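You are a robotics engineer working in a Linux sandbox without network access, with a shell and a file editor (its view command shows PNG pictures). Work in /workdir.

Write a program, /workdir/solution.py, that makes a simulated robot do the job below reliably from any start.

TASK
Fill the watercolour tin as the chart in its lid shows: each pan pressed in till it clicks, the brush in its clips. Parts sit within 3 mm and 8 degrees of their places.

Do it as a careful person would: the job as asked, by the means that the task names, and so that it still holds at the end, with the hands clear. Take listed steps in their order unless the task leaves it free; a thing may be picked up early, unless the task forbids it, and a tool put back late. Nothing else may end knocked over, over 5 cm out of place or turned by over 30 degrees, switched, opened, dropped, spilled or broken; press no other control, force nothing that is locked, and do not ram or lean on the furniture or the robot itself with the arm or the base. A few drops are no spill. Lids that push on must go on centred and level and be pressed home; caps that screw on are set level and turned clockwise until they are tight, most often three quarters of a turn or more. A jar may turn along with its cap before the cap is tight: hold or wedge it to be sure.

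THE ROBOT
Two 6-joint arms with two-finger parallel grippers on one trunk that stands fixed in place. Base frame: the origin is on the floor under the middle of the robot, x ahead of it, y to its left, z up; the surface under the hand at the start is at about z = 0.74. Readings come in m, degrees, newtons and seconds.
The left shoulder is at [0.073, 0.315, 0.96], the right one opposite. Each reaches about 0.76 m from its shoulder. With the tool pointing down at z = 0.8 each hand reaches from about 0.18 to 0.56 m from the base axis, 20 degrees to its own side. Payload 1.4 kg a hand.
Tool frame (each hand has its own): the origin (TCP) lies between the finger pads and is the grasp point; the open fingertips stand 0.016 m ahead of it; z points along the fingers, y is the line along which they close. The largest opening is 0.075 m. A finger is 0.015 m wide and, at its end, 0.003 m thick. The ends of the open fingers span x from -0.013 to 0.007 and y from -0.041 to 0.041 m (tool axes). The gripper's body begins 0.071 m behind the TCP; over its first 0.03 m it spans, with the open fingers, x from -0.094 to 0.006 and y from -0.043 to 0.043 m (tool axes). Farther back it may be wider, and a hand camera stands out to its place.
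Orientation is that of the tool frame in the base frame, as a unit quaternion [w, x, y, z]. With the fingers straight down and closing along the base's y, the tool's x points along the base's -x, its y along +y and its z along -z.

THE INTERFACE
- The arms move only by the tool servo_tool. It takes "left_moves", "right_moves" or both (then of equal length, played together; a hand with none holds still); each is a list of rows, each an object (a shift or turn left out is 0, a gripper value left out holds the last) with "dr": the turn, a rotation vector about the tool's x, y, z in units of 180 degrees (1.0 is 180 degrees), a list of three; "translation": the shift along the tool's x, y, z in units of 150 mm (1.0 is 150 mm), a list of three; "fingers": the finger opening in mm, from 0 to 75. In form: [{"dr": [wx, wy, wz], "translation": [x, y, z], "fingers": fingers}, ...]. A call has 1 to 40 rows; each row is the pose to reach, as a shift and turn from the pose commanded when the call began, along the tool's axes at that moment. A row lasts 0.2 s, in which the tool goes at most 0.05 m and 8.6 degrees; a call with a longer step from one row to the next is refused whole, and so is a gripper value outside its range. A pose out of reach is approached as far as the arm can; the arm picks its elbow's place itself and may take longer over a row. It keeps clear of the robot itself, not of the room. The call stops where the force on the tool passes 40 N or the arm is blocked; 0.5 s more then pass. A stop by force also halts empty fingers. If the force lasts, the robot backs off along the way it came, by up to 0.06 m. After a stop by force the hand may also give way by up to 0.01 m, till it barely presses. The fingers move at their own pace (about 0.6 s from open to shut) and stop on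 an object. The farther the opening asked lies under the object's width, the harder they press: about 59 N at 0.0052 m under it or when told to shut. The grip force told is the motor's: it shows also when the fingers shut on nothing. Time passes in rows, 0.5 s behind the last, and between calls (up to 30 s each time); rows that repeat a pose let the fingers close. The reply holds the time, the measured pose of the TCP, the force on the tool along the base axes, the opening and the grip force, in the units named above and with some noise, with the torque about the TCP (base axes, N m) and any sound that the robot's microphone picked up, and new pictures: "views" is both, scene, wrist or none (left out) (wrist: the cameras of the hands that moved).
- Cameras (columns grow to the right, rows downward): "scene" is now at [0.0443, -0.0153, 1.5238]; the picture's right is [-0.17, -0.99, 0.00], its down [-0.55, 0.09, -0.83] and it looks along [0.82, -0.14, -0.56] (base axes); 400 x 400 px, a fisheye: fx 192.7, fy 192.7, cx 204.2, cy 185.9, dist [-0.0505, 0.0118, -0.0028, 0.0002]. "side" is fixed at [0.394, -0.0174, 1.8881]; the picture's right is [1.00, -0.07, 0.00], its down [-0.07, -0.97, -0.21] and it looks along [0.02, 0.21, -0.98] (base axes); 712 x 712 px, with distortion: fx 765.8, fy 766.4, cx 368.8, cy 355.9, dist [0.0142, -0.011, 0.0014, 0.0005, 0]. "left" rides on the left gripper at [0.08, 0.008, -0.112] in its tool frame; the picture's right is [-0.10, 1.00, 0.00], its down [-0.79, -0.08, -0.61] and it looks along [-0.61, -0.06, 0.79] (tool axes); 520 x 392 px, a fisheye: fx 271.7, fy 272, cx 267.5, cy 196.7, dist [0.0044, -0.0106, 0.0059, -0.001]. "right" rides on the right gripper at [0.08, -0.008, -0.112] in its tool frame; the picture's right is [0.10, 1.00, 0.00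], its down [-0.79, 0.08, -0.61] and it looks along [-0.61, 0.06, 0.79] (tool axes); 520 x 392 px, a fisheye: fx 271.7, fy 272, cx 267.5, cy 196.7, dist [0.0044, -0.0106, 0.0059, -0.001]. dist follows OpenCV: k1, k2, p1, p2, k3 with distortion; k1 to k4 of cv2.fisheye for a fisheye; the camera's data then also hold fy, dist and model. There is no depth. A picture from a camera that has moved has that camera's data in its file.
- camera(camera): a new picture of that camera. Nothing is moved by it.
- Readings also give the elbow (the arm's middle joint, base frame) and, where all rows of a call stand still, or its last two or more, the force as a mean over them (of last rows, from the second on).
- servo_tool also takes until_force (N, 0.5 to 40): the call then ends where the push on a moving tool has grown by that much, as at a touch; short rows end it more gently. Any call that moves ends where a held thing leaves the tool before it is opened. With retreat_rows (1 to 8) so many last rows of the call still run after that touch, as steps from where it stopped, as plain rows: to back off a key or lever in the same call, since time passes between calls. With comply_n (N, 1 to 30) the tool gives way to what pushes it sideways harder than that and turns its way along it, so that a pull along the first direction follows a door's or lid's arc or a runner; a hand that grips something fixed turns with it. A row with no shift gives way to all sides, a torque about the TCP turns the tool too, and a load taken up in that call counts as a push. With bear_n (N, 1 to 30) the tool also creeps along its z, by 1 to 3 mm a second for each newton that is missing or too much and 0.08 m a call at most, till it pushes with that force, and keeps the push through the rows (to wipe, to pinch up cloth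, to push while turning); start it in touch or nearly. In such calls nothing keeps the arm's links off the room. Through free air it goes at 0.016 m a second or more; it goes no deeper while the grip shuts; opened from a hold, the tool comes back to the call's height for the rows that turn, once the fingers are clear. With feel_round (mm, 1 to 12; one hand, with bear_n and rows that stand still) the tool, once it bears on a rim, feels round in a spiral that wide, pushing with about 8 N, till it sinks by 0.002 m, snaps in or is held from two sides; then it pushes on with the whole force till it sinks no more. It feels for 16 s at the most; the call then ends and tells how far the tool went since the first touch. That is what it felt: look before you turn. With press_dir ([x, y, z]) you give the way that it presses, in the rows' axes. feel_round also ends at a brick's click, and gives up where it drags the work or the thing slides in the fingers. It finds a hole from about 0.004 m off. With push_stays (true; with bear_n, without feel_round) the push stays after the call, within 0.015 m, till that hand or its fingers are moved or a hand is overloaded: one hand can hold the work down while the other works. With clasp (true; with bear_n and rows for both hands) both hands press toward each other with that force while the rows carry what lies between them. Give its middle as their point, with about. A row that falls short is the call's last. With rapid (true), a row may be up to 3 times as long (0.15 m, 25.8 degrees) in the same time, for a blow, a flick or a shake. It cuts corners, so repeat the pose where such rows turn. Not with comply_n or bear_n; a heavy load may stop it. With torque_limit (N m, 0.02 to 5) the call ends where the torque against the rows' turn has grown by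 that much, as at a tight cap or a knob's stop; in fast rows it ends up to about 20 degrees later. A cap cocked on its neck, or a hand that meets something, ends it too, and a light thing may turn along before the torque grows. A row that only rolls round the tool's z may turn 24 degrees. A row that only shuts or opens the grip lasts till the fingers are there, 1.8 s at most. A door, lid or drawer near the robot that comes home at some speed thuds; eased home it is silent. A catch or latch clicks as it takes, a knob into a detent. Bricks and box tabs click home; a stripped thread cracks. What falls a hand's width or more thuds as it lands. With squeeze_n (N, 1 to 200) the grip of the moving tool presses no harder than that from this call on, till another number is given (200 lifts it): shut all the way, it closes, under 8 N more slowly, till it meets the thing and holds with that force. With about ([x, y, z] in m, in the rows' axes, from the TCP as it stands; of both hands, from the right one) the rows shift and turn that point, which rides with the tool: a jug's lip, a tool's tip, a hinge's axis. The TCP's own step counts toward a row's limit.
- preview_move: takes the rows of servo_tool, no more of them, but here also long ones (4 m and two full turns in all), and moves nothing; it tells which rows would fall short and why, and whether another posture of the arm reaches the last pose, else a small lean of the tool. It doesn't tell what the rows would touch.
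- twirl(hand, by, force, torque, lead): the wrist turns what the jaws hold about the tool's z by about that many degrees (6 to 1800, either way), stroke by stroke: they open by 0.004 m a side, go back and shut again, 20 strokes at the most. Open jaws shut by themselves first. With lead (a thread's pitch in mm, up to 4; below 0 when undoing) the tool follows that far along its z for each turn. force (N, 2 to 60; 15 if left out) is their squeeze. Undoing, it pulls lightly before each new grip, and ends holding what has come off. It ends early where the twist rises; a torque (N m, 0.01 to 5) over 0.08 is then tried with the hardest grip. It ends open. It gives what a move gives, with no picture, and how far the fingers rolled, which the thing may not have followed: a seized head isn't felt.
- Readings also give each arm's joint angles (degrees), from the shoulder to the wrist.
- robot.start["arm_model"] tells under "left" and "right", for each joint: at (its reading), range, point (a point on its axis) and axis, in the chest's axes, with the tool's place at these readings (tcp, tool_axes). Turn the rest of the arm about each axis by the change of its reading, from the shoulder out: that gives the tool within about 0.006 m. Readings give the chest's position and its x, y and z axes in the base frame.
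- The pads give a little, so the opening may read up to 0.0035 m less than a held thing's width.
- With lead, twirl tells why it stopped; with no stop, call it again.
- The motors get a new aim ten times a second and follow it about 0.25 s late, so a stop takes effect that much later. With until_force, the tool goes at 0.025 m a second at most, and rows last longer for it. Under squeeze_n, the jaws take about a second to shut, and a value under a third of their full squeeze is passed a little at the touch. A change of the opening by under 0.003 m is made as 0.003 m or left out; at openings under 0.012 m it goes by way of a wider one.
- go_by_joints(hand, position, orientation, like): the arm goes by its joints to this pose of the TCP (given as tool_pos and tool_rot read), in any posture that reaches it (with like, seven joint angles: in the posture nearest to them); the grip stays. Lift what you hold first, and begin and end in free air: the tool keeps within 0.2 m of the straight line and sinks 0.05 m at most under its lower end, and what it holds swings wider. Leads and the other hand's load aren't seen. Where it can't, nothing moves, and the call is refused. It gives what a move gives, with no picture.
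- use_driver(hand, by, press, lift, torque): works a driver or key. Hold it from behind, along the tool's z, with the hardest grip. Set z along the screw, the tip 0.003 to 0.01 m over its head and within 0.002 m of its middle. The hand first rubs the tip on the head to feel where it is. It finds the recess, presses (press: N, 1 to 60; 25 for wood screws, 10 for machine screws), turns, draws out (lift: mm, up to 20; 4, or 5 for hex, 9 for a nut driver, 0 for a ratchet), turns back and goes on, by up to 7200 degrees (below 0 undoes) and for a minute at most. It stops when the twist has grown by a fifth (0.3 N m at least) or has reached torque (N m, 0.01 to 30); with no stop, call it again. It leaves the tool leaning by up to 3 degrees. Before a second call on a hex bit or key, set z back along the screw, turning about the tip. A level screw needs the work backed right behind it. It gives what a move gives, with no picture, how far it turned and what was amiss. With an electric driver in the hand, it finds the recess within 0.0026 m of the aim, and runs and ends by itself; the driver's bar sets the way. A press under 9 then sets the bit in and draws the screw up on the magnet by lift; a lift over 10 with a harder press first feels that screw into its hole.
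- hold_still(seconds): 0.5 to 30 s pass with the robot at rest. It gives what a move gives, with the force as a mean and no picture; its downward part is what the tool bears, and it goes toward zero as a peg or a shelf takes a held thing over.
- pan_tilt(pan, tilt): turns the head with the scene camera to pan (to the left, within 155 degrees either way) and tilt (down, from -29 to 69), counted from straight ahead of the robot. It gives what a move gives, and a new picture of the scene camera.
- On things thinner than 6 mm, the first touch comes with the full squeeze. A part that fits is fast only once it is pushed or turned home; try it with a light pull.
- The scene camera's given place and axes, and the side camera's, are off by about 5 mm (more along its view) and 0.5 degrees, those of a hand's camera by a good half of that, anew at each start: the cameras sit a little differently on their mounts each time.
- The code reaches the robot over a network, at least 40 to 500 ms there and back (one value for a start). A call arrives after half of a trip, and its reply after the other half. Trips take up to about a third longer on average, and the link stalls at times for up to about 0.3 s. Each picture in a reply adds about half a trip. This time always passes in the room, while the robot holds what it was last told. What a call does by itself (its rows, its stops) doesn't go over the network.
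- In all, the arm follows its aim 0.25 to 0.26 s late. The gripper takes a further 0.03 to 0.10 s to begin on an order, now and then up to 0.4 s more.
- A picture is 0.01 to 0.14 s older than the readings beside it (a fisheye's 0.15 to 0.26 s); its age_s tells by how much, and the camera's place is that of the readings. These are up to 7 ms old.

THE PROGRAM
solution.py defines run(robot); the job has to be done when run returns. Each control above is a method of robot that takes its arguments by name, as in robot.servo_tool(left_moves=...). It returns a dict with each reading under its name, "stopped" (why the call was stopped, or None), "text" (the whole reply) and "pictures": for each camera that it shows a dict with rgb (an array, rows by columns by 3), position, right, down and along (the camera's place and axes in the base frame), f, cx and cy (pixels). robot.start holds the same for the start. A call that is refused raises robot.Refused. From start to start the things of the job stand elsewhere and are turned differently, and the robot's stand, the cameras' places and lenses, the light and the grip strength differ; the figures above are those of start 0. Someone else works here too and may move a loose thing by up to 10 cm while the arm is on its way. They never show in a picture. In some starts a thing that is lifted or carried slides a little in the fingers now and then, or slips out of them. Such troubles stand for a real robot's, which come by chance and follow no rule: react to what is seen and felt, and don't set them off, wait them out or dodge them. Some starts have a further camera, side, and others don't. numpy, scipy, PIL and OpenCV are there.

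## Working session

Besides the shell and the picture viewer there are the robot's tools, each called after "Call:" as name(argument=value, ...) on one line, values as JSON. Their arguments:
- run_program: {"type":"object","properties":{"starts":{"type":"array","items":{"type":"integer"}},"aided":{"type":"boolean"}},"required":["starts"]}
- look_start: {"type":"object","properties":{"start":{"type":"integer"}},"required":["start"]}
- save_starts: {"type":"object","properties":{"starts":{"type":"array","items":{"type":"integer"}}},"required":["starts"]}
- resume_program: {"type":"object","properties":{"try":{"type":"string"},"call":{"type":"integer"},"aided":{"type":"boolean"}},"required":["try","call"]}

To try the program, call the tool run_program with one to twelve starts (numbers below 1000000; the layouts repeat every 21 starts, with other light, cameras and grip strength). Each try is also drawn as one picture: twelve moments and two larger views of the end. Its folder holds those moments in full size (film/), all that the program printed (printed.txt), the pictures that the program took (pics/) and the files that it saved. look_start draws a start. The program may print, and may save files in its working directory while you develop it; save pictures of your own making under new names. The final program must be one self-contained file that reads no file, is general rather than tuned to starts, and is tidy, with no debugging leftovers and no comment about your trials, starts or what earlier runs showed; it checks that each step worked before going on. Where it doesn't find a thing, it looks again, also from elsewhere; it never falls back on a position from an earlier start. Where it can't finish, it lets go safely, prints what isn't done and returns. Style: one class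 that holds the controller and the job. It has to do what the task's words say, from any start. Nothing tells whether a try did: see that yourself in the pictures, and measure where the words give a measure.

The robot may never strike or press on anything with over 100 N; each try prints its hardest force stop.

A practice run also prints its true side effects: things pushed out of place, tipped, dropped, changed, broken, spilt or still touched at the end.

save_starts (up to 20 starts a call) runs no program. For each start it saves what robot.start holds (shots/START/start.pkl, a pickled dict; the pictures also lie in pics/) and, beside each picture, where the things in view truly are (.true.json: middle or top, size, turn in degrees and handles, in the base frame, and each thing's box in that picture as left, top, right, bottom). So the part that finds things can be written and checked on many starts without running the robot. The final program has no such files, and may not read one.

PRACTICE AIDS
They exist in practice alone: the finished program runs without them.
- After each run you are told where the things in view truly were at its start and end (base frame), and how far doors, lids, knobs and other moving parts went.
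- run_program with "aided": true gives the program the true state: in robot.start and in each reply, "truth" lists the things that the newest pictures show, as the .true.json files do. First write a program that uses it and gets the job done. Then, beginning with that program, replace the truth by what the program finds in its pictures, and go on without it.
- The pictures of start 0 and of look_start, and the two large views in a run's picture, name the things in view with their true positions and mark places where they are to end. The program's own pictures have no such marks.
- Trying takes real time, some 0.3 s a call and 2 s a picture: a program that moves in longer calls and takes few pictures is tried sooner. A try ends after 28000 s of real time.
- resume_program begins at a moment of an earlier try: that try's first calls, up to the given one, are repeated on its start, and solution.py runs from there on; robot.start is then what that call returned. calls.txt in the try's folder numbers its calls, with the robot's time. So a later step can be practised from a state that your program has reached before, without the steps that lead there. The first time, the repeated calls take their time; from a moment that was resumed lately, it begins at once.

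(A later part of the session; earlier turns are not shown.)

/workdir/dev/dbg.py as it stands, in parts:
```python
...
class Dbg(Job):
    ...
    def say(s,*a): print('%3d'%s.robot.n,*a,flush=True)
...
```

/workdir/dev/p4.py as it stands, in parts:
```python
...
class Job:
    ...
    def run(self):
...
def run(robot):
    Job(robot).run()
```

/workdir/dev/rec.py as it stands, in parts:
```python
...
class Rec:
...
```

```bash
cd /workdir/dev; head -c 29000 p4.py
```

```text
from p3 import *


# ---------------------------------------------------------------- the job

BRUSH_SLOT = 8
GOALS = np.concatenate([WELLS, [CLIPS]])
PAN_TURNS, BRUSH_TURNS = spin(2, [0, np.pi]), spin(0, np.arange(0, 360, 10) * DEG)
PAN_GRASPS = pinches((0, 90), np.arange(-30, 46, 5), 0.0005)
DEEP_GRASPS = pinches((0, 90, 180, 270), np.arange(-40, 51, 5), -0.002)
BRUSH_GRASPS = pinches((0, 180), np.arange(-15, 41, 5), -0.003)
# Ways of setting a pan down (turns about its x and y), and what speaks against each.
POSTURES = np.array([(0, 0, 0), (90, 0, 14), (-90, 0, 14), (0, 90, 10), (0, -90, 10)]
                    + [(s * a * k, s * a * (1 - k), a / 15) for a in (20, 35) for s in (-1, 1) for k in (0, 1)])
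TIN_PARTS = ([(shift((0, s * 0.0445, 0.0065)), np.array([0.103, 0.0015, 0.0065])) for s in (-1, 1)]
             + [(shift((s * 0.1015, 0, 0.0065)), np.array([0.0015, 0.046, 0.0065])) for s in (-1, 1)]
             + [(shift((0, WELL_Y, 0.0045)), np.array([0.089, 0.0175, 0.0045]))])
ROBOT_BODY = [(shift((0, 0, 0.5)), np.array([0.155, 1, 0.355])), (shift((0, 0, 1)), np.array([0.11, 1, 1]))]
# What is estimated: for each arm six joint offsets and a twist of its base, then the tin's x, y and heading.
ARM_STATE = {"left": slice(0, 12), "right": slice(12, 24)}
ARM_UNITS = np.array([DEG] * 9 + [0.001] * 3)
ARM_MEAN = ARM_UNITS * (0, 0.3, 0.3, 0, 0, 0, 0, -0.45, 0, 0, 0, 1.5)
ARM_SPREAD = ARM_UNITS * (0.55, 0.4, 0.5, 1.8, 1.6, 1.8, 0.3, 0.3, 0.05, 12, 8, 1.5)
ARM_NOISE = np.diag([0.2 * DEG] * 3 + [0.0006] * 3) ** 2


def tin_pose(state):
    return shift(state[..., -3:] * (1, 1, 0) + TABLE * UP) @ spin(2, state[..., -1])


def nearest_turn(pose, turns, other):
    """Of the poses in which a thing looks the same, the one turned most like the other."""
    options = pose @ turns
    return options[(options[:, :3, :3] * other[:3, :3]).sum((1, 2)).argmax()]


def width(thing, grasp):
    return 2 * thing.half[np.abs(grasp[:3, 1]).argmax()]


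class Job:
    """Moves the arms, keeps track of the things on the table and fills the tin."""

    def __init__(self, robot):
        self.robot, self.reply = robot, robot.start
        self.base = {hand: shift(np.add(robot.start["chest position"], at)) for hand, at in SHOULDER.items()}
        self.mount, self.aim, self.lag = dict(CAMERA_MOUNT), {}, {}
        self.state = np.r_[ARM_MEAN, ARM_MEAN, 0, 0, 0]
        self.doubt = np.diag(np.r_[ARM_SPREAD, ARM_SPREAD, 1, 1, 1]) ** 2
        self.hand, self.load, self.clicks = None, None, 0
        self.edge, self.chart = WORK_AREA[1, 0], np.zeros((len(WELLS), WHITE))
        self.pans, self.brush, self.lookouts = [], None, []
        self.seated, self.tries = set(), np.zeros(len(GOALS), int)

    # ------------------------------------------------------------ where the arms are

    @property
    def tin(self):
        return tin_pose(self.state)

    def joints(self, hand):
        """The joint angles, sharpened by the tool's position and corrected for the joints' play."""
        q = (np.delete(self.reply[hand + "_joint angles"], 2) - JOINT_ZERO) * JOINT_SIGN[hand] * DEG
        slopes = jacobian(self.base[hand], q)
        off = self.reply[hand + "_tool_pos"] - place(forward(self.base[hand], q))
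        q += slopes.T @ np.linalg.solve(slopes @ slopes.T + np.eye(3) / 16, off)
        return q - PLAY * np.clip((self.aim.get(hand, q) - q) / DEAD_BAND, -1, 1)

    def tool(self, hand, q=None, state=None):
        """Where the tool truly is at joint angles q."""
        x = (self.state if state is None else state)[..., ARM_STATE[hand]]
        return forward(self.base[hand] @ twist(x[..., 6:]), (self.joints(hand) if q is None else q) + x[..., :6])

    def reach(self, hand, poses):
        """The joint angles that truly bring the tool to the poses."""
        x = self.state[ARM_STATE[hand]]
        return backward(self.base[hand] @ twist(x[6:]), poses) - x[:6]

    def learn(self, residuals, noise, gate=np.inf):
        """Improve the estimate of the arms and the tin by one Kalman step, unless the residuals are implausible."""
        r = residuals(self.state + 1e-6 * np.eye(len(self.state) + 1, len(self.state), -1))
        slopes = (r[1:] - r[0]).T / 1e-6
        weight = np.linalg.inv(slopes @ self.doubt @ slopes.T + noise)
        if r[0] @ weight @ r[0] > gate:
            return False
        gain = self.doubt @ slopes.T @ weight
        self.state = self.state - gain @ r[0]
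        self.doubt = self.doubt - gain @ slopes @ self.doubt
        self.doubt = (self.doubt + self.doubt.T) / 2
        return True

    # ------------------------------------------------------------ moving

    def anchor(self, hand):
        """Command the pose that the hand has, so that its aim is known."""
        self.aim[hand] = self.joints(hand)
        pose = forward(self.base[hand], self.aim[hand])
        self.reply = self.robot.go_by_joints(
            hand=hand, position=place(pose).tolist(), like=list(self.reply[hand + "_joint angles"]),
            orientation=np.roll(Rotation.from_matrix(pose[:3, :3]).as_quat(), 1).tolist())

    def play(self, aims, fingers=None, picture=False):
        """Send the working arm through a list of aims for its joints, in rows as short as need be."""
        hand, path = self.hand, [self.aim[self.hand]]
        for aim in np.clip(aims, JOINT_LOW, JOINT_HIGH):
            poses = forward(self.base[hand], np.linspace(path[-1], aim, 9))
            steps = untwist(inverse(poses[:-1]) @ poses[1:])
            count = int(8 * max(norm(steps[:, 3:]).max() / 0.044, norm(steps[:, :3]).max() / (7.7 * DEG))) + 1
            path += list(np.linspace(path[-1], aim, count + 1)[1:])
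        while len(path) > 1:
            part, path = np.array(path[:41]), path[40:]
            poses = forward(self.base[hand], part)
            rows = [{"dr": (x[:3] / np.pi).tolist(), "translation": (x[3:] / 0.15).tolist()}
                    for x in untwist(inverse(poses[0]) @ poses[1:])]
            if fingers is not None:
                rows[0]["fingers"] = float(min(1000 * fingers, 75))
            self.reply = self.robot.servo_tool(**{hand + "_moves": rows},
                                               views="wrist" if picture and len(path) < 2 else "none")
            self.aim[hand] = part[-1]
            self.clicks += any(word in str(self.reply.get("heard")) for word in ("snap", "click"))
            if self.reply["stopped"] or "out of reach" in self.reply["text"]:
                del self.aim[hand]
                self.aim[hand] = self.joints(hand)
                raise RuntimeError(self.reply["stopped"] or "the arm fell short of its pose")

    def grip(self, opening):
        self.play([self.aim[self.hand]], opening)

    def lifted(self, q):
        """The joint angles raised till the hand and its load clear everything on and around the table."""
        balls = hand_balls(0.05)
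        lowest = (apply(self.tool(self.hand, q), balls[:, :3])[:, 2] - balls[:, 3]).min()
        return rise(q, max(SAFE_HEIGHT + (0.012 if self.load else 0) - lowest, 0))

    def follow(self, path, **options):
        """Move through joint angles, each joint's aim leading it by as much as it lags."""
        q = self.joints(self.hand)
        lead, aims = self.aim[self.hand] - q, []
        for before, after in zip([q] + path, path):
            lead = np.where(np.abs(after - before) > 0.2 * DEG, np.choose(after > before, usual_lag(after)), lead)
            aims.append(after + lead)
        self.lag = usual_lag(path[-1])
        self.play(aims + aims[-1:], **options)

    def climb(self, q):
        """The way from joint angles straight up to a safe height."""
        return list(np.linspace(q, self.lifted(q), 5))

    def travel(self, q, **options):
        """Go up, across and straight down to joint angles."""
        up, down = self.climb(self.joints(self.hand)), self.climb(q)[::-1]
        across = [self.lifted(between) for between in np.linspace(up[-1], down[0], 6)[1:-1]]
        if np.abs(up[-1] - down[0]).max() < 3 * DEG:
            across = []
        self.follow(up[1:] + across + down, **options)

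    def use(self, hand):
        """Make this the working hand, after putting the other one out of the way."""
        if self.hand not in (hand, None):
            self.travel(np.array([42 if self.hand == "left" else -42, 5, 12, -17, 0, 0]) * DEG)
        self.hand = hand

    def step(self, target, held, height=0.0, **options):
        """Bring a frame that rides with the tool finely to a height above the target.

        The swing and the elbow stick and slip, so the other joints make up for their small errors.
        """
        hand, fine = self.hand, [1, 3, 4, 5]
        q, ideal = self.joints(hand), self.reach(hand, target @ inverse(held))
        if leeway(ideal) < -DEG:
            raise RuntimeError("the place has gone out of reach")
        goal = np.where(np.abs(ideal - q) > np.array([0.5, 0, 1.5, 0, 0, 0]) * DEG, ideal, q)
        for _ in range(3):
            poses = self.tool(hand, goal + np.vstack([np.zeros(6), 1e-5 * np.eye(6)[fine]])) @ held
            errors = np.c_[place(poses) - place(target) - height * UP, untwist(poses @ inverse(target))[:, 2]]
            goal[fine] -= np.linalg.solve((errors[1:] - errors[0]).T / 1e-5, errors[0])
        way = goal - q
        moving = np.abs(way) > 0.04 * DEG
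        lead = np.where(moving, np.choose(way > 0, self.lag), self.lag.mean(0))
        ready = q + 0.8 * lead + 0.2 * self.lag.mean(0)
        count = 3 + int(np.abs(way).max() / DEG)
        self.play([(self.aim[hand] + ready) / 2, *np.linspace(ready, goal + lead, count), goal + lead], **options)
        now = self.joints(hand)
        stuck = np.abs(now - q) < 0.03 * DEG
        change = np.where(stuck, way + 0.05 * DEG * np.sign(way), (goal - now) / 2).clip(-0.3 * DEG, 0.3 * DEG)
        self.lag[(way > 0).astype(int), np.arange(6)] += change * moving

    def push(self, q):
        """How far the joints' aims must lead them for each newton that the hand is to press down."""
        return -jacobian(self.base[self.hand], q)[..., 2, :] / STIFFNESS

    def press(self):
        """Press straight down, harder and harder till something clicks, and ease off. Tells whether it clicked."""
        rest, q, clicks = self.aim[self.hand], self.joints(self.hand), self.clicks
        push = self.push(q)
        most = ((10.3 * DEG - (rest - q) * np.sign(push)) / (np.abs(push) + 1e-9)).min()
        for force in np.unique(np.minimum((8, 14, 19, 24), most)):
            self.play(np.linspace(self.aim[self.hand], rest + force * push, 5)[[1, 2, 3, 4, 4]])
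            if self.clicks > clicks:
                break
        self.play(np.linspace(self.aim[self.hand], self.joints(self.hand), 7)[1:])
        return self.clicks > clicks

    # ------------------------------------------------------------ looking

    def view(self):
        """The working hand's latest picture, with the hand masked."""
        hand = self.hand
        view = make_view(self.reply["pictures"][hand], self.tool(hand) @ self.mount[hand])
        view.gap = self.reply[hand + "_finger_gap"]
        cover_hand(view, self.mount[hand], view.gap)
        classify(view)
        return view

    def head_view(self):
        self.reply = self.robot.pan_tilt(pan=0, tilt=62)
        picture = self.reply["pictures"]["scene"]
        axes = Rotation.from_matrix(np.array([picture["right"], picture["down"], picture["along"]]).T)
        view = make_view(picture, frame(axes.as_matrix(), picture["position"]))
        classify(view)
        return view

    def look_at(self, point, roll=0.0, lean=0, fingers=0.075):
        """A view of a point from a safe height, with the hand leaning outwards no more than it must."""
        point = np.array([point[0], point[1], TABLE + 0.01])
        away, leans = point - place(self.base[self.hand]), np.arange(lean, 66, 3) * DEG
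        poses = (shift(point) @ spin(2, np.arctan2(away[1], away[0])) @ spin(1, -leans)
                 @ spin(2, np.clip(roll, -105 * DEG, 105 * DEG)) @ DOWN @ shift(np.outer(-0.14 / np.cos(leans), UP)))
        q = self.reach(self.hand, poses)
        fine = (leeway(q) > 6 * DEG) & (clearance(poses, hand_balls(0.075), ROBOT_BODY).min(1) > 0.02)
        if not fine.any():
            raise RuntimeError("there is no way to look at that place")
        self.travel(self.lifted(q[fine.argmax()]), fingers=None if self.load else fingers, picture=True)
        return self.view()

    def find_mount(self):
        """Measure where the working hand's camera sits, from its view of the fingers against the table."""
        side, best = 1 if self.hand == "left" else -1, 0.5
        for spot in ((0.36, 0.36 * side), (0.36, 0.22 * side), (0.42, 0.42 * side)):
            views = [self.look_at(spot, lean=10)]
            self.play([self.aim[self.hand]] * 4, 0.02, picture=True)
            mount, share = fit_mount(views + [self.view()], CAMERA_MOUNT[self.hand])
            if share > best:
                self.mount[self.hand], best = mount, share
            if share > 0.75:
                return

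    def loosen_tin(self, distance, pose=None):
        """Allow for the tin having moved about this far, or having gone to a new pose."""
        self.doubt[-3:, -3:] += np.diag([distance, distance, 10 * distance]) ** 2
        if pose is not None:
            self.state[-3:] = pose[0, 3], pose[1, 3], np.arctan2(pose[1, 0], pose[0, 0])

    def see_tin(self, view, search=False):
        """The tin's pose as the view has it, or None. What the view shows also calibrates the arm and reads the chart."""
        fit = track_tin(view, self.tin)
        if search or (fit.shown > 110 and not fit.good):
            fits = [fit] + [track_tin(view, guess) for guess in search_tin(view)]
            fit = max(fits, key=lambda fit: fit.count * fit.sure)
        if not fit.good or (search and not fit.sure):
            return None
        hand, q, seen = self.hand, self.joints(self.hand), inverse(view.pose) @ fit.pose
        noise = np.linalg.inv(fit.stiffness) + ARM_NOISE

        def residuals(state):
            return untwist(inverse(self.tool(hand, q, state) @ self.mount[hand] @ seen) @ tin_pose(state))

        if not self.learn(residuals, noise, 25):
            if not fit.sure:
                return None
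            self.loosen_tin(0.03, fit.pose)
            if not self.learn(residuals, noise, 50):
                return None
        view.pose = self.tool(hand) @ self.mount[hand]
        tin = self.tin @ twist(-ARM_NOISE @ np.linalg.solve(noise, residuals(self.state)))
        if unit(place(view.pose) - place(tin @ CARD)) @ (tin @ CARD)[:3, 2] > 0.3 and not self.tries.any():
            self.chart += paint_costs(view, tin @ SQUARES)
        return tin

    def find_tin(self):
        """Look for the tin around its last place, then where the head sees it."""
        for attempt, roll in enumerate((0, 60, -60, 0, 90, -90)):
            if attempt % 2:
                self.use_head()
            if self.see_tin(self.look_at(place(self.tin), roll * DEG), True) is not None:
                return
        raise RuntimeError("the tin is not to be found")

    def use_head(self):
        """Get the hands out of the way and look for the tin and the table's far edge with the head."""
        hand = self.hand
        self.use(None)
        view = self.head_view()
        self.edge = far_edge(view)
        self.loosen_tin(0.03, search_tin(view)[0])
        self.use(hand)

    def on_table(self, points):
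        return (points[:, 0] > self.edge - 0.42) & (points[:, 0] < self.edge) & (np.abs(points[:, 1]) < 0.6)

    def mask_tin(self, view):
        for pose, half in tin_boxes(self.tin):
            cover(view, apply(inverse(view.pose) @ pose, grid(np.linspace(-1, 1, 7), (-1, 0, 1), (-1, 1)) * (half + 0.001)), 1)

    def take_stock(self, view, around=None):
        """Note the pans and the brush that the view shows, or just those around a point."""
        def wanted(points):
            return self.on_table(points) & (True if around is None else norm(points - around) < 0.13)

        self.see_tin(view)
        self.mask_tin(view)
        for sighting in find_pans(view, wanted):
            line = unit(place(sighting.pose) - place(view.pose))
            offs = [place(pan.pose) - place(sighting.pose) for pan in self.pans]
            same = [pan for pan, off in zip(self.pans, offs) if norm(np.cross(off, line)) < 0.011 and norm(off) < 0.025]
            if not same:
                same = [SimpleNamespace(half=PAN, turns=PAN_TURNS, pose=sighting.pose, sightings=[])]
                self.pans += same
            self.note(same[0], sighting)
        fit = find_brush(view, wanted) if BRUSH_SLOT not in self.seated else None
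        if fit:
            distance = norm(place(fit.pose) - place(view.pose))
            if not self.brush or distance < self.brush.distance or norm(place(fit.pose) - place(self.brush.pose)) > 0.045:
                self.brush = SimpleNamespace(half=BRUSH, turns=BRUSH_TURNS, pose=fit.pose, distance=distance)

    def note(self, pan, sighting):
        """Add a sighting to what is known of a pan."""
        pan.sightings = pan.sightings[-6:] + [sighting]
        pose, sightings = fuse(pan.sightings)
        pan.pose, pan.colour = nearest_turn(pose, PAN_TURNS, pan.pose), sum(s.colour for s in sightings)
        eye = place(sighting.view.pose)
        line = unit(place(sightings[-1].pose) - eye)
        pan.pose[:3, 3] = eye + line * (line @ (place(pose) - eye))

    def measure(self, thing, view):
        """Bring a thing's pose up to date from a close view."""
        if thing is self.brush:
            fit = track_brush(view, thing.pose, (1e-5, 1e-5, 0.1, 0.006, 0.006, 0.006))
            if fit.sides < 30 or not fit.ends:
                self.brush = None
                raise RuntimeError("the brush is not where it was")
            thing.pose = fit.pose
            return
        sightings = judge_pans(view, refit_pan(view, thing.pose)[None])
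        sightings += find_pans(view, lambda points: norm(points - place(thing.pose)) < 0.02)
        sightings = [s for s in sightings if is_pan(s) and norm(place(s.pose) - place(thing.pose)) < 0.015]
        if not sightings:
            self.pans.remove(thing)
            raise RuntimeError("a pan is not where it was")
        self.note(thing, min(sightings, key=lambda s: s.cost))

    def check_load(self, view=None):
        """Make sure that the fingers still hold their load, see how it sits in them, and mask it."""
        load = self.load
        if abs(self.reply[self.hand + "_finger_gap"] + 0.001 - width(load, inverse(load.held))) > 0.004:
            raise RuntimeError("the fingers do not hold the thing")
        if view is None:
            return
        tool = self.tool(self.hand)
        cover(view, apply(inverse(view.pose) @ tool @ load.held, CORNERS * (load.half + 0.002)), 1)

    # ------------------------------------------------------------ planning

    def obstacles(self, but):
        """Everything that the hand must not touch on its way to a thing, as boxes."""
        room = [(shift((0.5, 0, TABLE - 0.103)), np.array([1, 1, 0.1])),
                (shift((self.edge + 0.195, 0, 0.5)), np.array([0.2, 1, 0.352]))]
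        tin = [(self.tin @ pose, half) for pose, half in TIN_PARTS] + tin_boxes(self.tin)[1:]
        seated = [(self.tin @ GOALS[slot], BRUSH if slot == BRUSH_SLOT else PAN) for slot in self.seated]
        loose = [(thing.pose, thing.half) for thing in self.pans + [self.brush] if thing and thing is not but]
        return ROBOT_BODY + room + tin + seated + loose

    def rate(self, hand, thing, poses, grasps, extra=0.0, pressing=False):
        """The cost of each grasp (last axis) at each pose of a thing: the lower, the more room and the better the view."""
        tools = poses[..., None, :, :] @ grasps
        q = self.reach(hand, tools)
        slant = np.arccos(np.clip(tools[..., 2, :3] @ (0.55, 0, -0.835), -1, 1)) / DEG
        cost = extra + 3 * np.exp(-np.abs(leeway(q)) / (5 * DEG)) + (np.maximum(slant - 35, 0) / 20) ** 2
        cost = np.where(leeway(q) > 3 * DEG, cost, np.inf)
        cost[cost > np.sort(cost, None)[:300][-1]] = np.inf
        boxes, widths = self.obstacles(thing), np.array([width(thing, grasp) for grasp in grasps])
        for size in np.unique(widths):
            these = np.isfinite(cost) & (widths == size)
            balls = hand_balls(size + 0.011)
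            path = self.tool(hand, rise(q[these][:, None], np.array([0, 0.012, 0.03, 0.055, 0.085, 0.12])))
            room = clearance(path, balls, boxes).min(1)
            fingers, body = room[:, balls[:, 2] > -0.07].min(1), room[:, balls[:, 2] <= -0.07].min(1)
            cost[these] += np.where((fingers > -0.001) & (body > 0.001),
                                    3 * np.exp(-fingers / 0.002) + 8 * np.exp(-body / 0.005), np.inf)
        if pressing:
            these = np.isfinite(cost)
            lead = -18 * jacobian(self.base[hand], q[these])[:, 2] / STIFFNESS
            free = clearance(forward(self.base[hand], q[these] + lead), hand_balls(0.03), ROBOT_BODY).min(1) > 0
            cost[these] += np.where(free, norm(lead[:, 3:] / (6 * DEG)) ** 2 + (lead[:, 1] / (7 * DEG)) ** 4, np.inf)
        return cost

    def grasps(self, thing, pose):
        """The grasps for a thing that lies at a pose, in its own frame, and what speaks against each."""
        if thing is self.brush:
            return BRUSH_GRASPS, 0.0
        if pose[2, 2] > 0.57:
            return PAN_GRASPS, 1.5 * np.abs(PAN_GRASPS[:, 0, 1])
        axis = np.abs(pose[2, :3]).argmax()
        up = np.eye(3)[axis] * np.sign(pose[2, axis])
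        across = np.eye(3)[axis - 1]
        return frame(np.stack([across, np.cross(up, across), up], 1)) @ DEEP_GRASPS, 0.0

    def stops(self, thing, goal):
        """Poses on the free table where a thing can be set down, and the cost of taking it from each to its goal."""
        spots = grid(self.edge - np.array([0.33, 0.295]), np.arange(-0.3, 0.31, 0.05), [TABLE + thing.half[2]])
        room = clearance(shift(spots + 0.02 * UP), np.zeros((1, 4)), self.obstacles(thing)[4:])[:, 0]
        stops = (shift(spots[room > thing.half.max() + 0.02])[:, None] @ spin(2, np.arange(0, 360, 30) * DEG)).reshape(-1, 4, 4)
        grasps, extra = self.grasps(thing, np.eye(4))
        onward = np.full(len(stops), 30.0)
        for hand in self.base:
            put = self.rate(hand, thing, goal @ thing.turns, grasps, extra, True).min(0)
            best = np.argsort(put)[:2]
            onward = np.minimum(onward, self.rate(hand, thing, stops[:, None] @ thing.turns, grasps[best], put[best]).min((1, 2)))
        return stops, onward

    def plan(self, thing, slot):
        """The best hand, grasp and pose to set the thing at: in its slot, or on the table to be taken anew from there.

        If the thing is in the hand already, only the pose is left to choose.
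        """
        goal, offers, plans = shift(0.003 * UP) @ self.tin @ GOALS[slot], [], []
        if thing is self.load:
            offers.append((self.hand, inverse(thing.held)[None], np.zeros(1)))
        else:
            grasps, extra = self.grasps(thing, thing.pose)
            for hand in self.base:
                take = self.rate(hand, thing, thing.pose @ thing.turns, grasps, extra + 0.3 * (hand != self.hand))
                offers.append((hand, thing.turns[take.argmin(0)] @ grasps, take.min(0)))

        def consider(hand, grasps, poses, cost, final):
            *where, which = np.unravel_index(cost.argmin(), cost.shape)
            plans.append(SimpleNamespace(cost=cost.min(), hand=hand, grasp=grasps[which], pose=poses[tuple(where)], final=final))

        for hand, grasps, take in offers:
            poses = goal @ thing.turns
            consider(hand, grasps, poses, self.rate(hand, thing, poses, grasps, take, True), True)
        if min(plan.cost for plan in plans) > 8:
            stops, onward = self.stops(thing, goal)
            postures = POSTURES[:1 if thing is self.brush else None]
            leans = spin(0, postures[:, 0] * DEG) @ spin(1, postures[:, 1] * DEG)
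            leans[:, 2, 3] = np.abs(leans[:, 2, :3]) @ thing.half - thing.half[2] + 0.0015
            poses = stops[:, None, None] @ leans[:, None] @ thing.turns
            for hand, grasps, take in offers if len(stops) else []:
                best = np.argsort(take)[:16]
                extra = 4 + onward[:, None, None, None] + postures[:, 2, None, None] + take[best]
                consider(hand, grasps[best], poses, self.rate(hand, thing, poses, grasps[best], extra), False)
        plan = min(plans, key=lambda plan: plan.cost)
        if not np.isfinite(plan.cost):
            raise RuntimeError("there is no way to take the thing to its place")
        return plan

    def colours(self):
        """The paint that the chart shows for each well."""
        return linear_sum_assignment(self.chart)[1]

    def assign(self):
        """The loose thing for each slot that is still empty, as far as it is known."""
        colours = list(self.colours())
        left = [paint for paint in range(WHITE) if paint not in [colours[slot] for slot in self.seated - {BRUSH_SLOT}]]
        costs = np.array([pan.colour - pan.colour.min() for pan in self.pans]).reshape(-1, WHITE)
        certainty = np.sort(costs, 1)[:, 1]
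        gains = 3 + 0.2 * np.minimum(certainty, 25)[:, None] - costs[:, left] + 0.1 * np.isin(left, colours)
        pairs = [(i, left[k]) for i, k in zip(*linear_sum_assignment(np.maximum(gains, 0), True)) if gains[i, k] > 0]
        known = [paint for i, paint in pairs if certainty[i] > 2.5]
        no_doubt = not self.lookouts or all(paint in known or paint in colours for paint in left)
        things = {colours.index(paint): self.pans[i] for i, paint in pairs if paint in colours and (paint in known or no_doubt)}
        if self.brush and BRUSH_SLOT not in self.seated:
            things[BRUSH_SLOT] = self.brush
        return things

    # ------------------------------------------------------------ the steps of the job

    def prepare(self):
        """Calibrate the cameras and the arms on the tin, read its chart and look over the table."""
        for hand in self.base:
            self.anchor(hand)
            side = 1 if hand == "left" else -1
            reference = backward(self.base[hand], shift((0.44, 0.3 * side, 0.79)) @ DOWN)
            self.learn(lambda state: place(self.tool(hand, reference, state)) - (0.44, 0.3 * side, 0.792), 0.0025 ** 2 * np.eye(3))
            self.use(hand)
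            self.find_mount()
        self.use_head()
        for hand in reversed(self.base):
            self.use(hand)
            self.find_tin()
            for roll, lean, along in ((75, 0, 0.04), (0, 28, 0), (-75, 0, -0.04)):
                self.see_tin(self.look_at(place(self.tin @ shift((along, 0, 0))), roll * DEG, lean))
            for x, y in ((0.1, 0.13), (0.24, 0.13), (0.24, 0.29), (0.1, 0.29)):
                self.take_stock(self.look_at((self.edge - x, y if hand == "left" else -y)))
        for roll, along in grid((-100, -50, 0, 50, 100), (-0.05, 0.05)):
            if np.sort(self.chart, 1)[:, 1].min() > 7:
                break
            self.use("left" if self.tin[1, 3] > 0 else "right")
            self.see_tin(self.look_at(place(self.tin @ shift((along, 0.03, 0))), roll * DEG))
        self.plan_search(place(self.tin))

    def plan_search(self, near):
        """List the places to look at for a missing thing, the nearest first."""
        places = grid(self.edge - np.array([0.08, 0.21, 0.34]), np.arange(-0.4, 0.41, 0.16), (0, 80, -80))
        self.lookouts = sorted(places, key=lambda at: norm(at[:2] - near[:2]) + 0.15 * (at[2] != 0))

    def fetch(self, slot, thing):
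        """Take a thing into the fingers, measuring it again and again on the way down."""
        plan = self.plan(thing, slot)
        self.use(plan.hand)
        view = self.look_at(place(thing.pose), self.reach(self.hand, thing.pose @ plan.grasp)[5])
        self.take_stock(view, place(thing.pose))
        if slot == BRUSH_SLOT:
            thing = self.brush
        elif thing.sightings[-1].view is not view:
            self.measure(thing, view)
        plan = self.plan(thing, slot)
        self.use(plan.hand)
        held = inverse(plan.grasp)
        self.travel(rise(self.reach(self.hand, thing.pose @ plan.grasp), 0.03), picture=True,
                    fingers=width(thing, plan.grasp) + 0.012)
        for count, height in enumerate((0.012, 0, 0, 0, 0, None)):
            before = thing.pose
            self.measure(thing, self.view())
            if self.assign().get(slot) is not thing or norm(untwist(inverse(before) @ thing.pose)[:3]) > 15 * DEG:
                raise RuntimeError("the thing looks different from close by")
            off = inverse(self.tool(self.hand)) @ thing.pose
    
```

```bash
cd /workdir/dev; tail -c +29001 p4.py; cat dbg.py rec.py ../solution.py
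```

```text
        if height is None or (count > 1 and norm(place(off) - place(held)) < 0.0012):
                break
            self.step(thing.pose, held, height, picture=True)
        self.grip(0)
        thing.held = shift(-off[1, 3] * np.eye(3)[1]) @ off
        self.load = thing
        self.check_load()
        return thing

    def deliver(self, slot, thing):
        """Carry the thing to its slot and press it home, or set it down on the way for another grasp."""
        plan = self.plan(thing, slot)
        view = self.look_at(place(plan.pose), self.reach(self.hand, plan.pose @ plan.grasp)[5])
        self.check_load(view)
        self.loosen_tin(0.001)
        if not plan.final:
            self.take_stock(view, place(plan.pose))
        elif self.see_tin(view) is None:
            self.find_tin()
        plan = self.plan(thing, slot)
        self.travel(rise(self.reach(self.hand, plan.pose @ plan.grasp), 0.025), picture=plan.final)
        if not plan.final:
            self.step(plan.pose, thing.held, 0.008)
            self.step(plan.pose, thing.held)
            return self.let_go()
        for count in range(7):
            view = self.view()
            self.check_load(view)
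            tin = self.see_tin(view)
            goal = nearest_turn((self.tin if tin is None else tin) @ GOALS[slot], thing.turns, plan.pose)
            off = place(self.tool(self.hand) @ thing.held) - place(goal)
            if count == 6 or (count and norm(off[:2]) < 0.0006 + 0.0001 * count):
                break
            self.step(goal, thing.held, 0.008, picture=True)
        self.step(goal, thing.held, 0.001)
        self.check_load()
        if self.press():
            self.seated.add(slot)
        self.let_go()

    def let_go(self):
        """Open the fingers a little and forget where the load was, so that it is looked for anew."""
        load, self.load = self.load, None
        pose = self.tool(self.hand) @ load.held
        self.grip(self.reply[self.hand + "_finger_gap"] + 0.009)
        if load is self.brush:
            self.brush = None
        else:
            self.pans.remove(load)
        self.plan_search(place(pose))
        self.lookouts.insert(0, np.r_[place(pose)[:2], 0])

    def recover(self):
        """After a failed step: let go, lift the hand and settle its aim."""
        if self.load:
            self.let_go()
        self.follow(self.climb(self.joints(self.hand)))
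        self.anchor(self.hand)

    def advance(self):
        """Do the next piece of work. Tells whether there was any."""
        empty = [slot for slot in range(len(GOALS)) if slot not in self.seated and self.tries[slot] < 7]
        things = self.assign()
        ready = [slot for slot in empty if slot in things and (slot != BRUSH_SLOT or len(empty) == 1 or not self.lookouts)]
        if ready:
            slot = min(ready, key=lambda slot: (self.tries[slot], things[slot].pose[1, 3] * (1 if self.hand == "right" else -1) > 0))
            self.tries[slot] += 1
            self.plan_search(place(things[slot].pose))
            self.deliver(slot, self.fetch(slot, things[slot]))
        elif empty and self.lookouts:
            x, y, roll = self.lookouts.pop(0)
            if abs(y) > 0.1:
                self.use("left" if y > 0 else "right")
            self.take_stock(self.look_at((x, y), roll * DEG))
        else:
            return False
        return True

    def run(self):
        self.prepare()
        for _ in range(150):
            try:
                if not self.advance():
                    break
            except RuntimeError as trouble:
                print("Trying again:", trouble)
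                self.recover()
        self.use(None)
        print("seated", sorted(self.seated))


def run(robot):
    Job(robot).run()
import time,sys,functools
from p4 import *
import rec
np.set_printoptions(suppress=True,linewidth=220,precision=1)
PN='gamboge cadmium crimson mauve cobalt viridian umber lampblack'.split(); PN=[n+' pan' for n in PN]+['travel brush']
class Dbg(Job):
    def __init__(s,r):
        super().__init__(r); s.T={}; s.tag=''; s.slot=None; s.t0=time.process_time()
        r.hook=lambda:dict(qc={h:v.copy() for h,v in s.aim.items()},tag=s.tag,state=s.state.copy(),mount=dict(s.mount),hand=s.hand,slot=s.slot,held=s.load.held.copy() if s.load else None,seated=set(s.seated))
    def say(s,*a): print('%3d'%s.robot.n,*a,flush=True)
    def truth(s,n):
        s.T.update({t['name']:t for t in s.reply.get('truth',[])}); return s.T.get(n)
    def err(s,pose):
        t=s.truth(PN[s.slot])
        return '' if not t else 'err %s tilt %.0f/%d'%((place(pose)-t['centre'])*1e3,np.degrees(np.arccos(np.clip(pose[2,2],-1,1))),t['tilt'])
    def rel(s):
        t,w=s.truth(PN[s.slot]),s.truth('watercolour tin')
        if not t or not w: return ''
        T=shift([*w['centre'][:2],TABLE])@spin(2,w['yaw']*DEG)@GOALS[s.slot]
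        return 'true %s yaw %d tilt %d'%(apply(inverse(T),[t['centre']])[0]*1e3,(t['yaw']-w['yaw']+90)%180-90,t['tilt'])
    def play(s,*a,**k):
        try: super().play(*a,**k)
        finally:
            s.truth('')
            if s.reply.get('heard'): s.say('   heard',s.reply['heard'])
            f=s.reply[s.hand+'_contact_force']
            if s.tag=='press' or norm(f)>12: s.say('   F',f,s.tag,s.reply[s.hand+'_tool_pos'][2])
    def prepare(s):
        s.tag='prep'; super().prepare(); s.say('edge %.3f'%s.edge,'tin',s.state[-3:]*(1e3,1e3,1/DEG),'chart',s.colours(),np.sort(s.chart,1)[:,1].min(),'cpu %.0f'%(time.process_time()-s.t0))
        for h in s.base: s.say(h,s.state[ARM_STATE[h]]/ARM_UNITS)
        s.say(' '.join('%s%d:%.0f(%.0f,%.0f)'%(NAMES[p.colour.argmin()][:3],len(p.sightings),np.sort(p.colour)[1]-p.colour.min(),*place(p.pose)[:2]*1e3) for p in s.pans),'brush',s.brush and place(s.brush.pose)*1e3)
    def plan(s,thing,slot):
        p=super().plan(thing,slot); q=s.reach(p.hand,p.pose@p.grasp); g=(p.pose@p.grasp)
        s.say('  plan',p.hand,'final' if p.final else 'stop','%.1f'%p.cost,'pitch %.0f'%np.degrees(-np.arcsin(g[2,0])),'w %.0f'%(width(thing,p.grasp)*1e3),q/DEG); return p
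    def fetch(s,slot,thing):
        s.slot=slot; s.tag='fetch'; s.say('FETCH',PN[slot],'t=%.0f'%s.reply['time']); r=super().fetch(slot,thing); s.say('  held',place(r.held)*1e3,'gap',s.reply[s.hand+'_finger_gap']); return r
    def deliver(s,slot,thing):
        s.tag='deliver'; super().deliver(slot,thing); s.say('  DONE' if slot in s.seated else '  left',PN[slot])
    def measure(s,thing,view):
        super().measure(thing,view); s.say('  meas',s.err(thing.pose),'rel',place(inverse(s.tool(s.hand))@thing.pose)*1e3,'misfit %.3f'%thing.sightings[-1].misfit if thing is not s.brush else '')
    def step(s,target,held,height=0.,**k):
        super().step(target,held,height,**k); P=s.tool(s.hand)@held
        s.say('  step %.0f'%(height*1e3),(place(P)-place(target)-height*UP)*1e3,untwist(inverse(target)@P)[:3]/DEG,s.rel() if s.load and k.get('picture') else '')
    def press(s):
        s.tag='press'
        try: return super().press()
        finally: s.tag='after'
    def see_tin(s,view,search=False):
        a=s.tin; r=super().see_tin(view,search)
        if r is None and (search or s.tag=='deliver'): s.say('  no tin',search)
        elif norm(place(a)-place(s.tin))>.004: s.say('  tin moved',(place(s.tin)-place(a))*1e3)
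        return r
    def take_stock(s,view,around=None):
        n=len(s.pans); super().take_stock(view,around)
        if s.tag!='prep' and (around is None or len(s.pans)!=n): s.say('  stock',place(view.pose)*1e3,['%s(%.0f,%.0f)'%(NAMES[p.colour.argmin()][:3],*place(p.pose)[:2]*1e3) for p in s.pans[n:]])
    def recover(s): s.tag='recover'; s.say('RECOVER'); super().recover()
def run(robot):
    j=Dbg(rec.Rec(robot)); j.run(); j.say('t=%.0f cpu %.0f'%(j.reply['time'],time.process_time()-j.t0))
import pickle,cv2,numpy as np,copy,time
def pack(r):
    r=dict(r); P={}
    for k,p in (r.get('pictures') or {}).items():
        p=dict(p); p['png']=cv2.imencode('.png',p.pop('rgb'),[cv2.IMWRITE_PNG_COMPRESSION,1])[1]; P[k]=p
    r['pictures']=P; return r
def unpack(r):
    r=dict(r); r['pictures']={k:dict(p,rgb=cv2.imdecode(p['png'],1)) for k,p in r['pictures'].items()}; return r
class Rec:
    def __init__(s,robot,strip=False):
        s.r=robot; s.Refused=robot.Refused; s.f=open('log.pkl','wb'); s.n=0; s.strip=strip; s.note={}; s.hook=None
        pickle.dump(('start',{},pack(robot.start),{}),s.f); s.start=robot.start; s.last=robot.start
    def __getattr__(s,name):
        def call(**kw):
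            try: r=getattr(s.r,name)(**kw)
            except s.Refused as e:
                pickle.dump((name,kw,{'refused':str(e),'pictures':{}},{}),s.f); s.n+=1; raise
            s.n+=1; s.last=r; pickle.dump((name,kw,pack(r),s.hook() if s.hook else {}),s.f); s.f.flush(); return r
        return call
def load(run):
    L=[]; f=open(run+'/log.pkl','rb')
    while True:
        try: L.append(pickle.load(f))
        except EOFError: return L
import sys,os; sys.path.insert(0,'/workdir/dev'); os.environ['OPENBLAS_NUM_THREADS']='1'
import dbg
def run(robot): dbg.run(robot)
```

```bash
cd /workdir/dev; python - <<'E'
s=open('p4.py').read()
s=s.replace("            self.pans.remove(thing)\n","            self.forget(thing)\n")
s=s.replace("""        if load is self.brush:
            self.brush = None
        else:
            self.pans.remove(load)
""","        self.forget(load)\n")
s=s.replace("""                self.brush = None
                raise RuntimeError("the brush""","""                self.forget(thing)
                raise RuntimeError("the brush""")
s=s.replace('''    def measure(self, thing, view):''','''    def forget(self, thing):
        self.pans = [pan for pan in self.pans if pan is not thing]
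        if thing is self.brush:
            self.brush = None

    def measure(self, thing, view):''')
open('p4.py','w').write(s)
s=open('dbg.py').read()
s=s.replace("def say(s,*a): print('%3d'%s.robot.n,*a,flush=True)","def say(s,*a): print('%3d'%s.robot.n,*a,flush=True,file=LOG)")
s=s.replace("class Dbg(Job):","LOG=None\nclass Dbg(Job):")
s=s.replace("""def run(robot):
    j=Dbg(rec.Rec(robot)); j.run(); j.say('t=%.0f cpu %.0f'%(j.reply['time'],time.process_time()-j.t0))""","""def run(robot):
    global LOG
    import p4,traceback
    LOG=open('dbg.txt','w')
    j=Dbg(rec.Rec(robot)); p4.print=j.say
    try: j.run()
    except Exception: LOG.write(traceback.format_exc()); print(traceback.format_exc()[-300:])
    j.say('t=%.0f cpu %.0f'%(j.reply['time'],time.process_time()-j.t0)); print('seated',sorted(j.seated),'tries',j.tries)""")
open('dbg.py','w').write(s)
E
python -c "import dbg"; ls ../runs
```

```text
002_start1
004_start0
005_start21
006_start5
007_start26
008_start26
009_start26
010_start26
011_start26
012_start26
013_start26
014_start26
015_start26
016_start27
016_start28
016_start30
016_start34
016_start36
016_start37
017_start0
017_start21
018_start0
019_start0
```

Call:
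run_program(starts=[29,30], aided=true)

```text
start 29: the program ran to its end; ended at 1405 s after 388 calls; force stops 0; side effects: none; picture: runs/020_start29/film.png
truly, at the start (base frame, m): watercolour tin middle [0.425, -0.067, 0.746], turned 71.0 degrees; travel brush middle [0.426, -0.28, 0.762], turned -86.0 degrees; gamboge pan middle [0.47, 0.143, 0.754], turned 5.0 degrees; cadmium pan middle [0.473, -0.277, 0.754], turned -92.0 degrees; crimson pan middle [0.545, 0.145, 0.754], turned -154.0 degrees; mauve pan middle [0.569, -0.221, 0.746], turned -176.0 degrees; cobalt pan middle [0.42, 0.081, 0.754], turned 37.0 degrees; viridian pan middle [0.543, 0.202, 0.754], turned -136.0 degrees; umber pan middle [0.518, -0.326, 0.754], turned 4.0 degrees; lampblack pan middle [0.451, 0.2, 0.754], turned -90.0 degrees; brush board middle [0.488, -0.276, 0.751], turned -86.0 degrees; rose pan middle [0.516, -0.254, 0.754], turned -86.0 degrees; pan board middle [0.488, 0.15, 0.744], turned -90.0 degrees
truly, at the end (base frame, m): watercolour tin middle [0.419, -0.066, 0.746], turned 72.0 degrees; travel brush middle [0.448, -0.073, 0.752], turned 72.0 degrees; gamboge pan middle [0.47, 0.143, 0.754], turned 5.0 degrees; cadmium pan middle [0.428, -0.008, 0.775], turned 74.0 degrees; crimson pan middle [0.403, -0.096, 0.753], turned 72.0 degrees; mauve pan middle [0.408, -0.074, 0.751], turned 72.0 degrees; cobalt pan middle [0.42, 0.081, 0.754], turned 37.0 degrees; viridian pan middle [0.428, -0.011, 0.751], turned -108.0 degrees; umber pan middle [0.435, -0.007, 0.763], turned 74.0 degrees; lampblack pan middle [0.435, 0.01, 0.751], turned -108.0 degrees; brush board middle [0.484, -0.276, 0.751], turned -85.0 degrees; rose pan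 middle [0.512, -0.255, 0.754], turned -86.0 degrees
truly, parts that move: watercolour tin lid turns from 0 (shut) to 112 (open) degrees: 112 at the start, 111.5 to 112 on the way, 112 at the end
seated [3, 7] tries [7 7 7 1 7 7 7 1 1]

start 30: the program ran to its end; ended at 1116 s after 317 calls; force stops 0; side effects: none; picture: runs/020_start30/film.png
truly, at the start (base frame, m): watercolour tin middle [0.432, -0.07, 0.746], turned 96.0 degrees; travel brush middle [0.426, -0.27, 0.762], turned -90.0 degrees; gamboge pan middle [0.568, 0.153, 0.754], turned 151.0 degrees; cadmium pan middle [0.465, -0.254, 0.754], turned 84.0 degrees; crimson pan middle [0.527, 0.223, 0.746], turned -100.0 degrees; mauve pan middle [0.552, -0.332, 0.754], turned 33.0 degrees; cobalt pan middle [0.42, 0.073, 0.752], turned -15.0 degrees; viridian pan middle [0.536, 0.186, 0.754], turned -99.0 degrees; umber pan middle [0.493, -0.311, 0.754], turned -21.0 degrees; lampblack pan middle [0.469, 0.16, 0.754], turned -170.0 degrees; watercolour tin lid middle [0.362, -0.078, 0.795], turned to 112.0 degrees (shut 0.0, open 112.0); brush board middle [0.488, -0.27, 0.751], turned -90.0 degrees; rose pan middle [0.518, -0.251, 0.754], turned -90.0 degrees; turquoise pan middle [0.52, 0.087, 0.754], turned -99.0 degrees; pan board middle [0.492, 0.143, 0.744], turned -99.0 degrees
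truly, at the end (base frame, m): watercolour tin middle [0.564, 0.18, 0.758], turned -85.0 degrees; travel brush middle [0.551, -0.171, 0.749], turned -126.0 degrees; gamboge pan middle [0.565, 0.258, 0.761], turned -84.0 degrees; cadmium pan middle [0.568, 0.236, 0.762], turned 95.0 degrees; crimson pan middle [0.543, 0.224, 0.746], turned 28.0 degrees; mauve pan middle [0.572, 0.192, 0.762], turned -85.0 degrees; cobalt pan middle [0.574, 0.17, 0.761], turned 95.0 degrees; viridian pan middle [0.576, 0.148, 0.762], turned 95.0 degrees; umber pan middle [0.582, 0.116, 0.765], turned -70.0 degrees; lampblack pan middle [0.467, 0.095, 0.754], turned -172.0 degrees; brush board middle [0.487, -0.27, 0.751], turned -90.0 degrees; rose pan middle [0.517, -0.251, 0.754], turned -90.0 degrees
truly, parts that move: watercolour tin lid turns from 0 (shut) to 112 (open) degrees: 112 at the start, 82.9 to 112 on the way, 82.9 at the end
seated [0, 4] tries [1 7 7 7 1 7 7 7 7]
```

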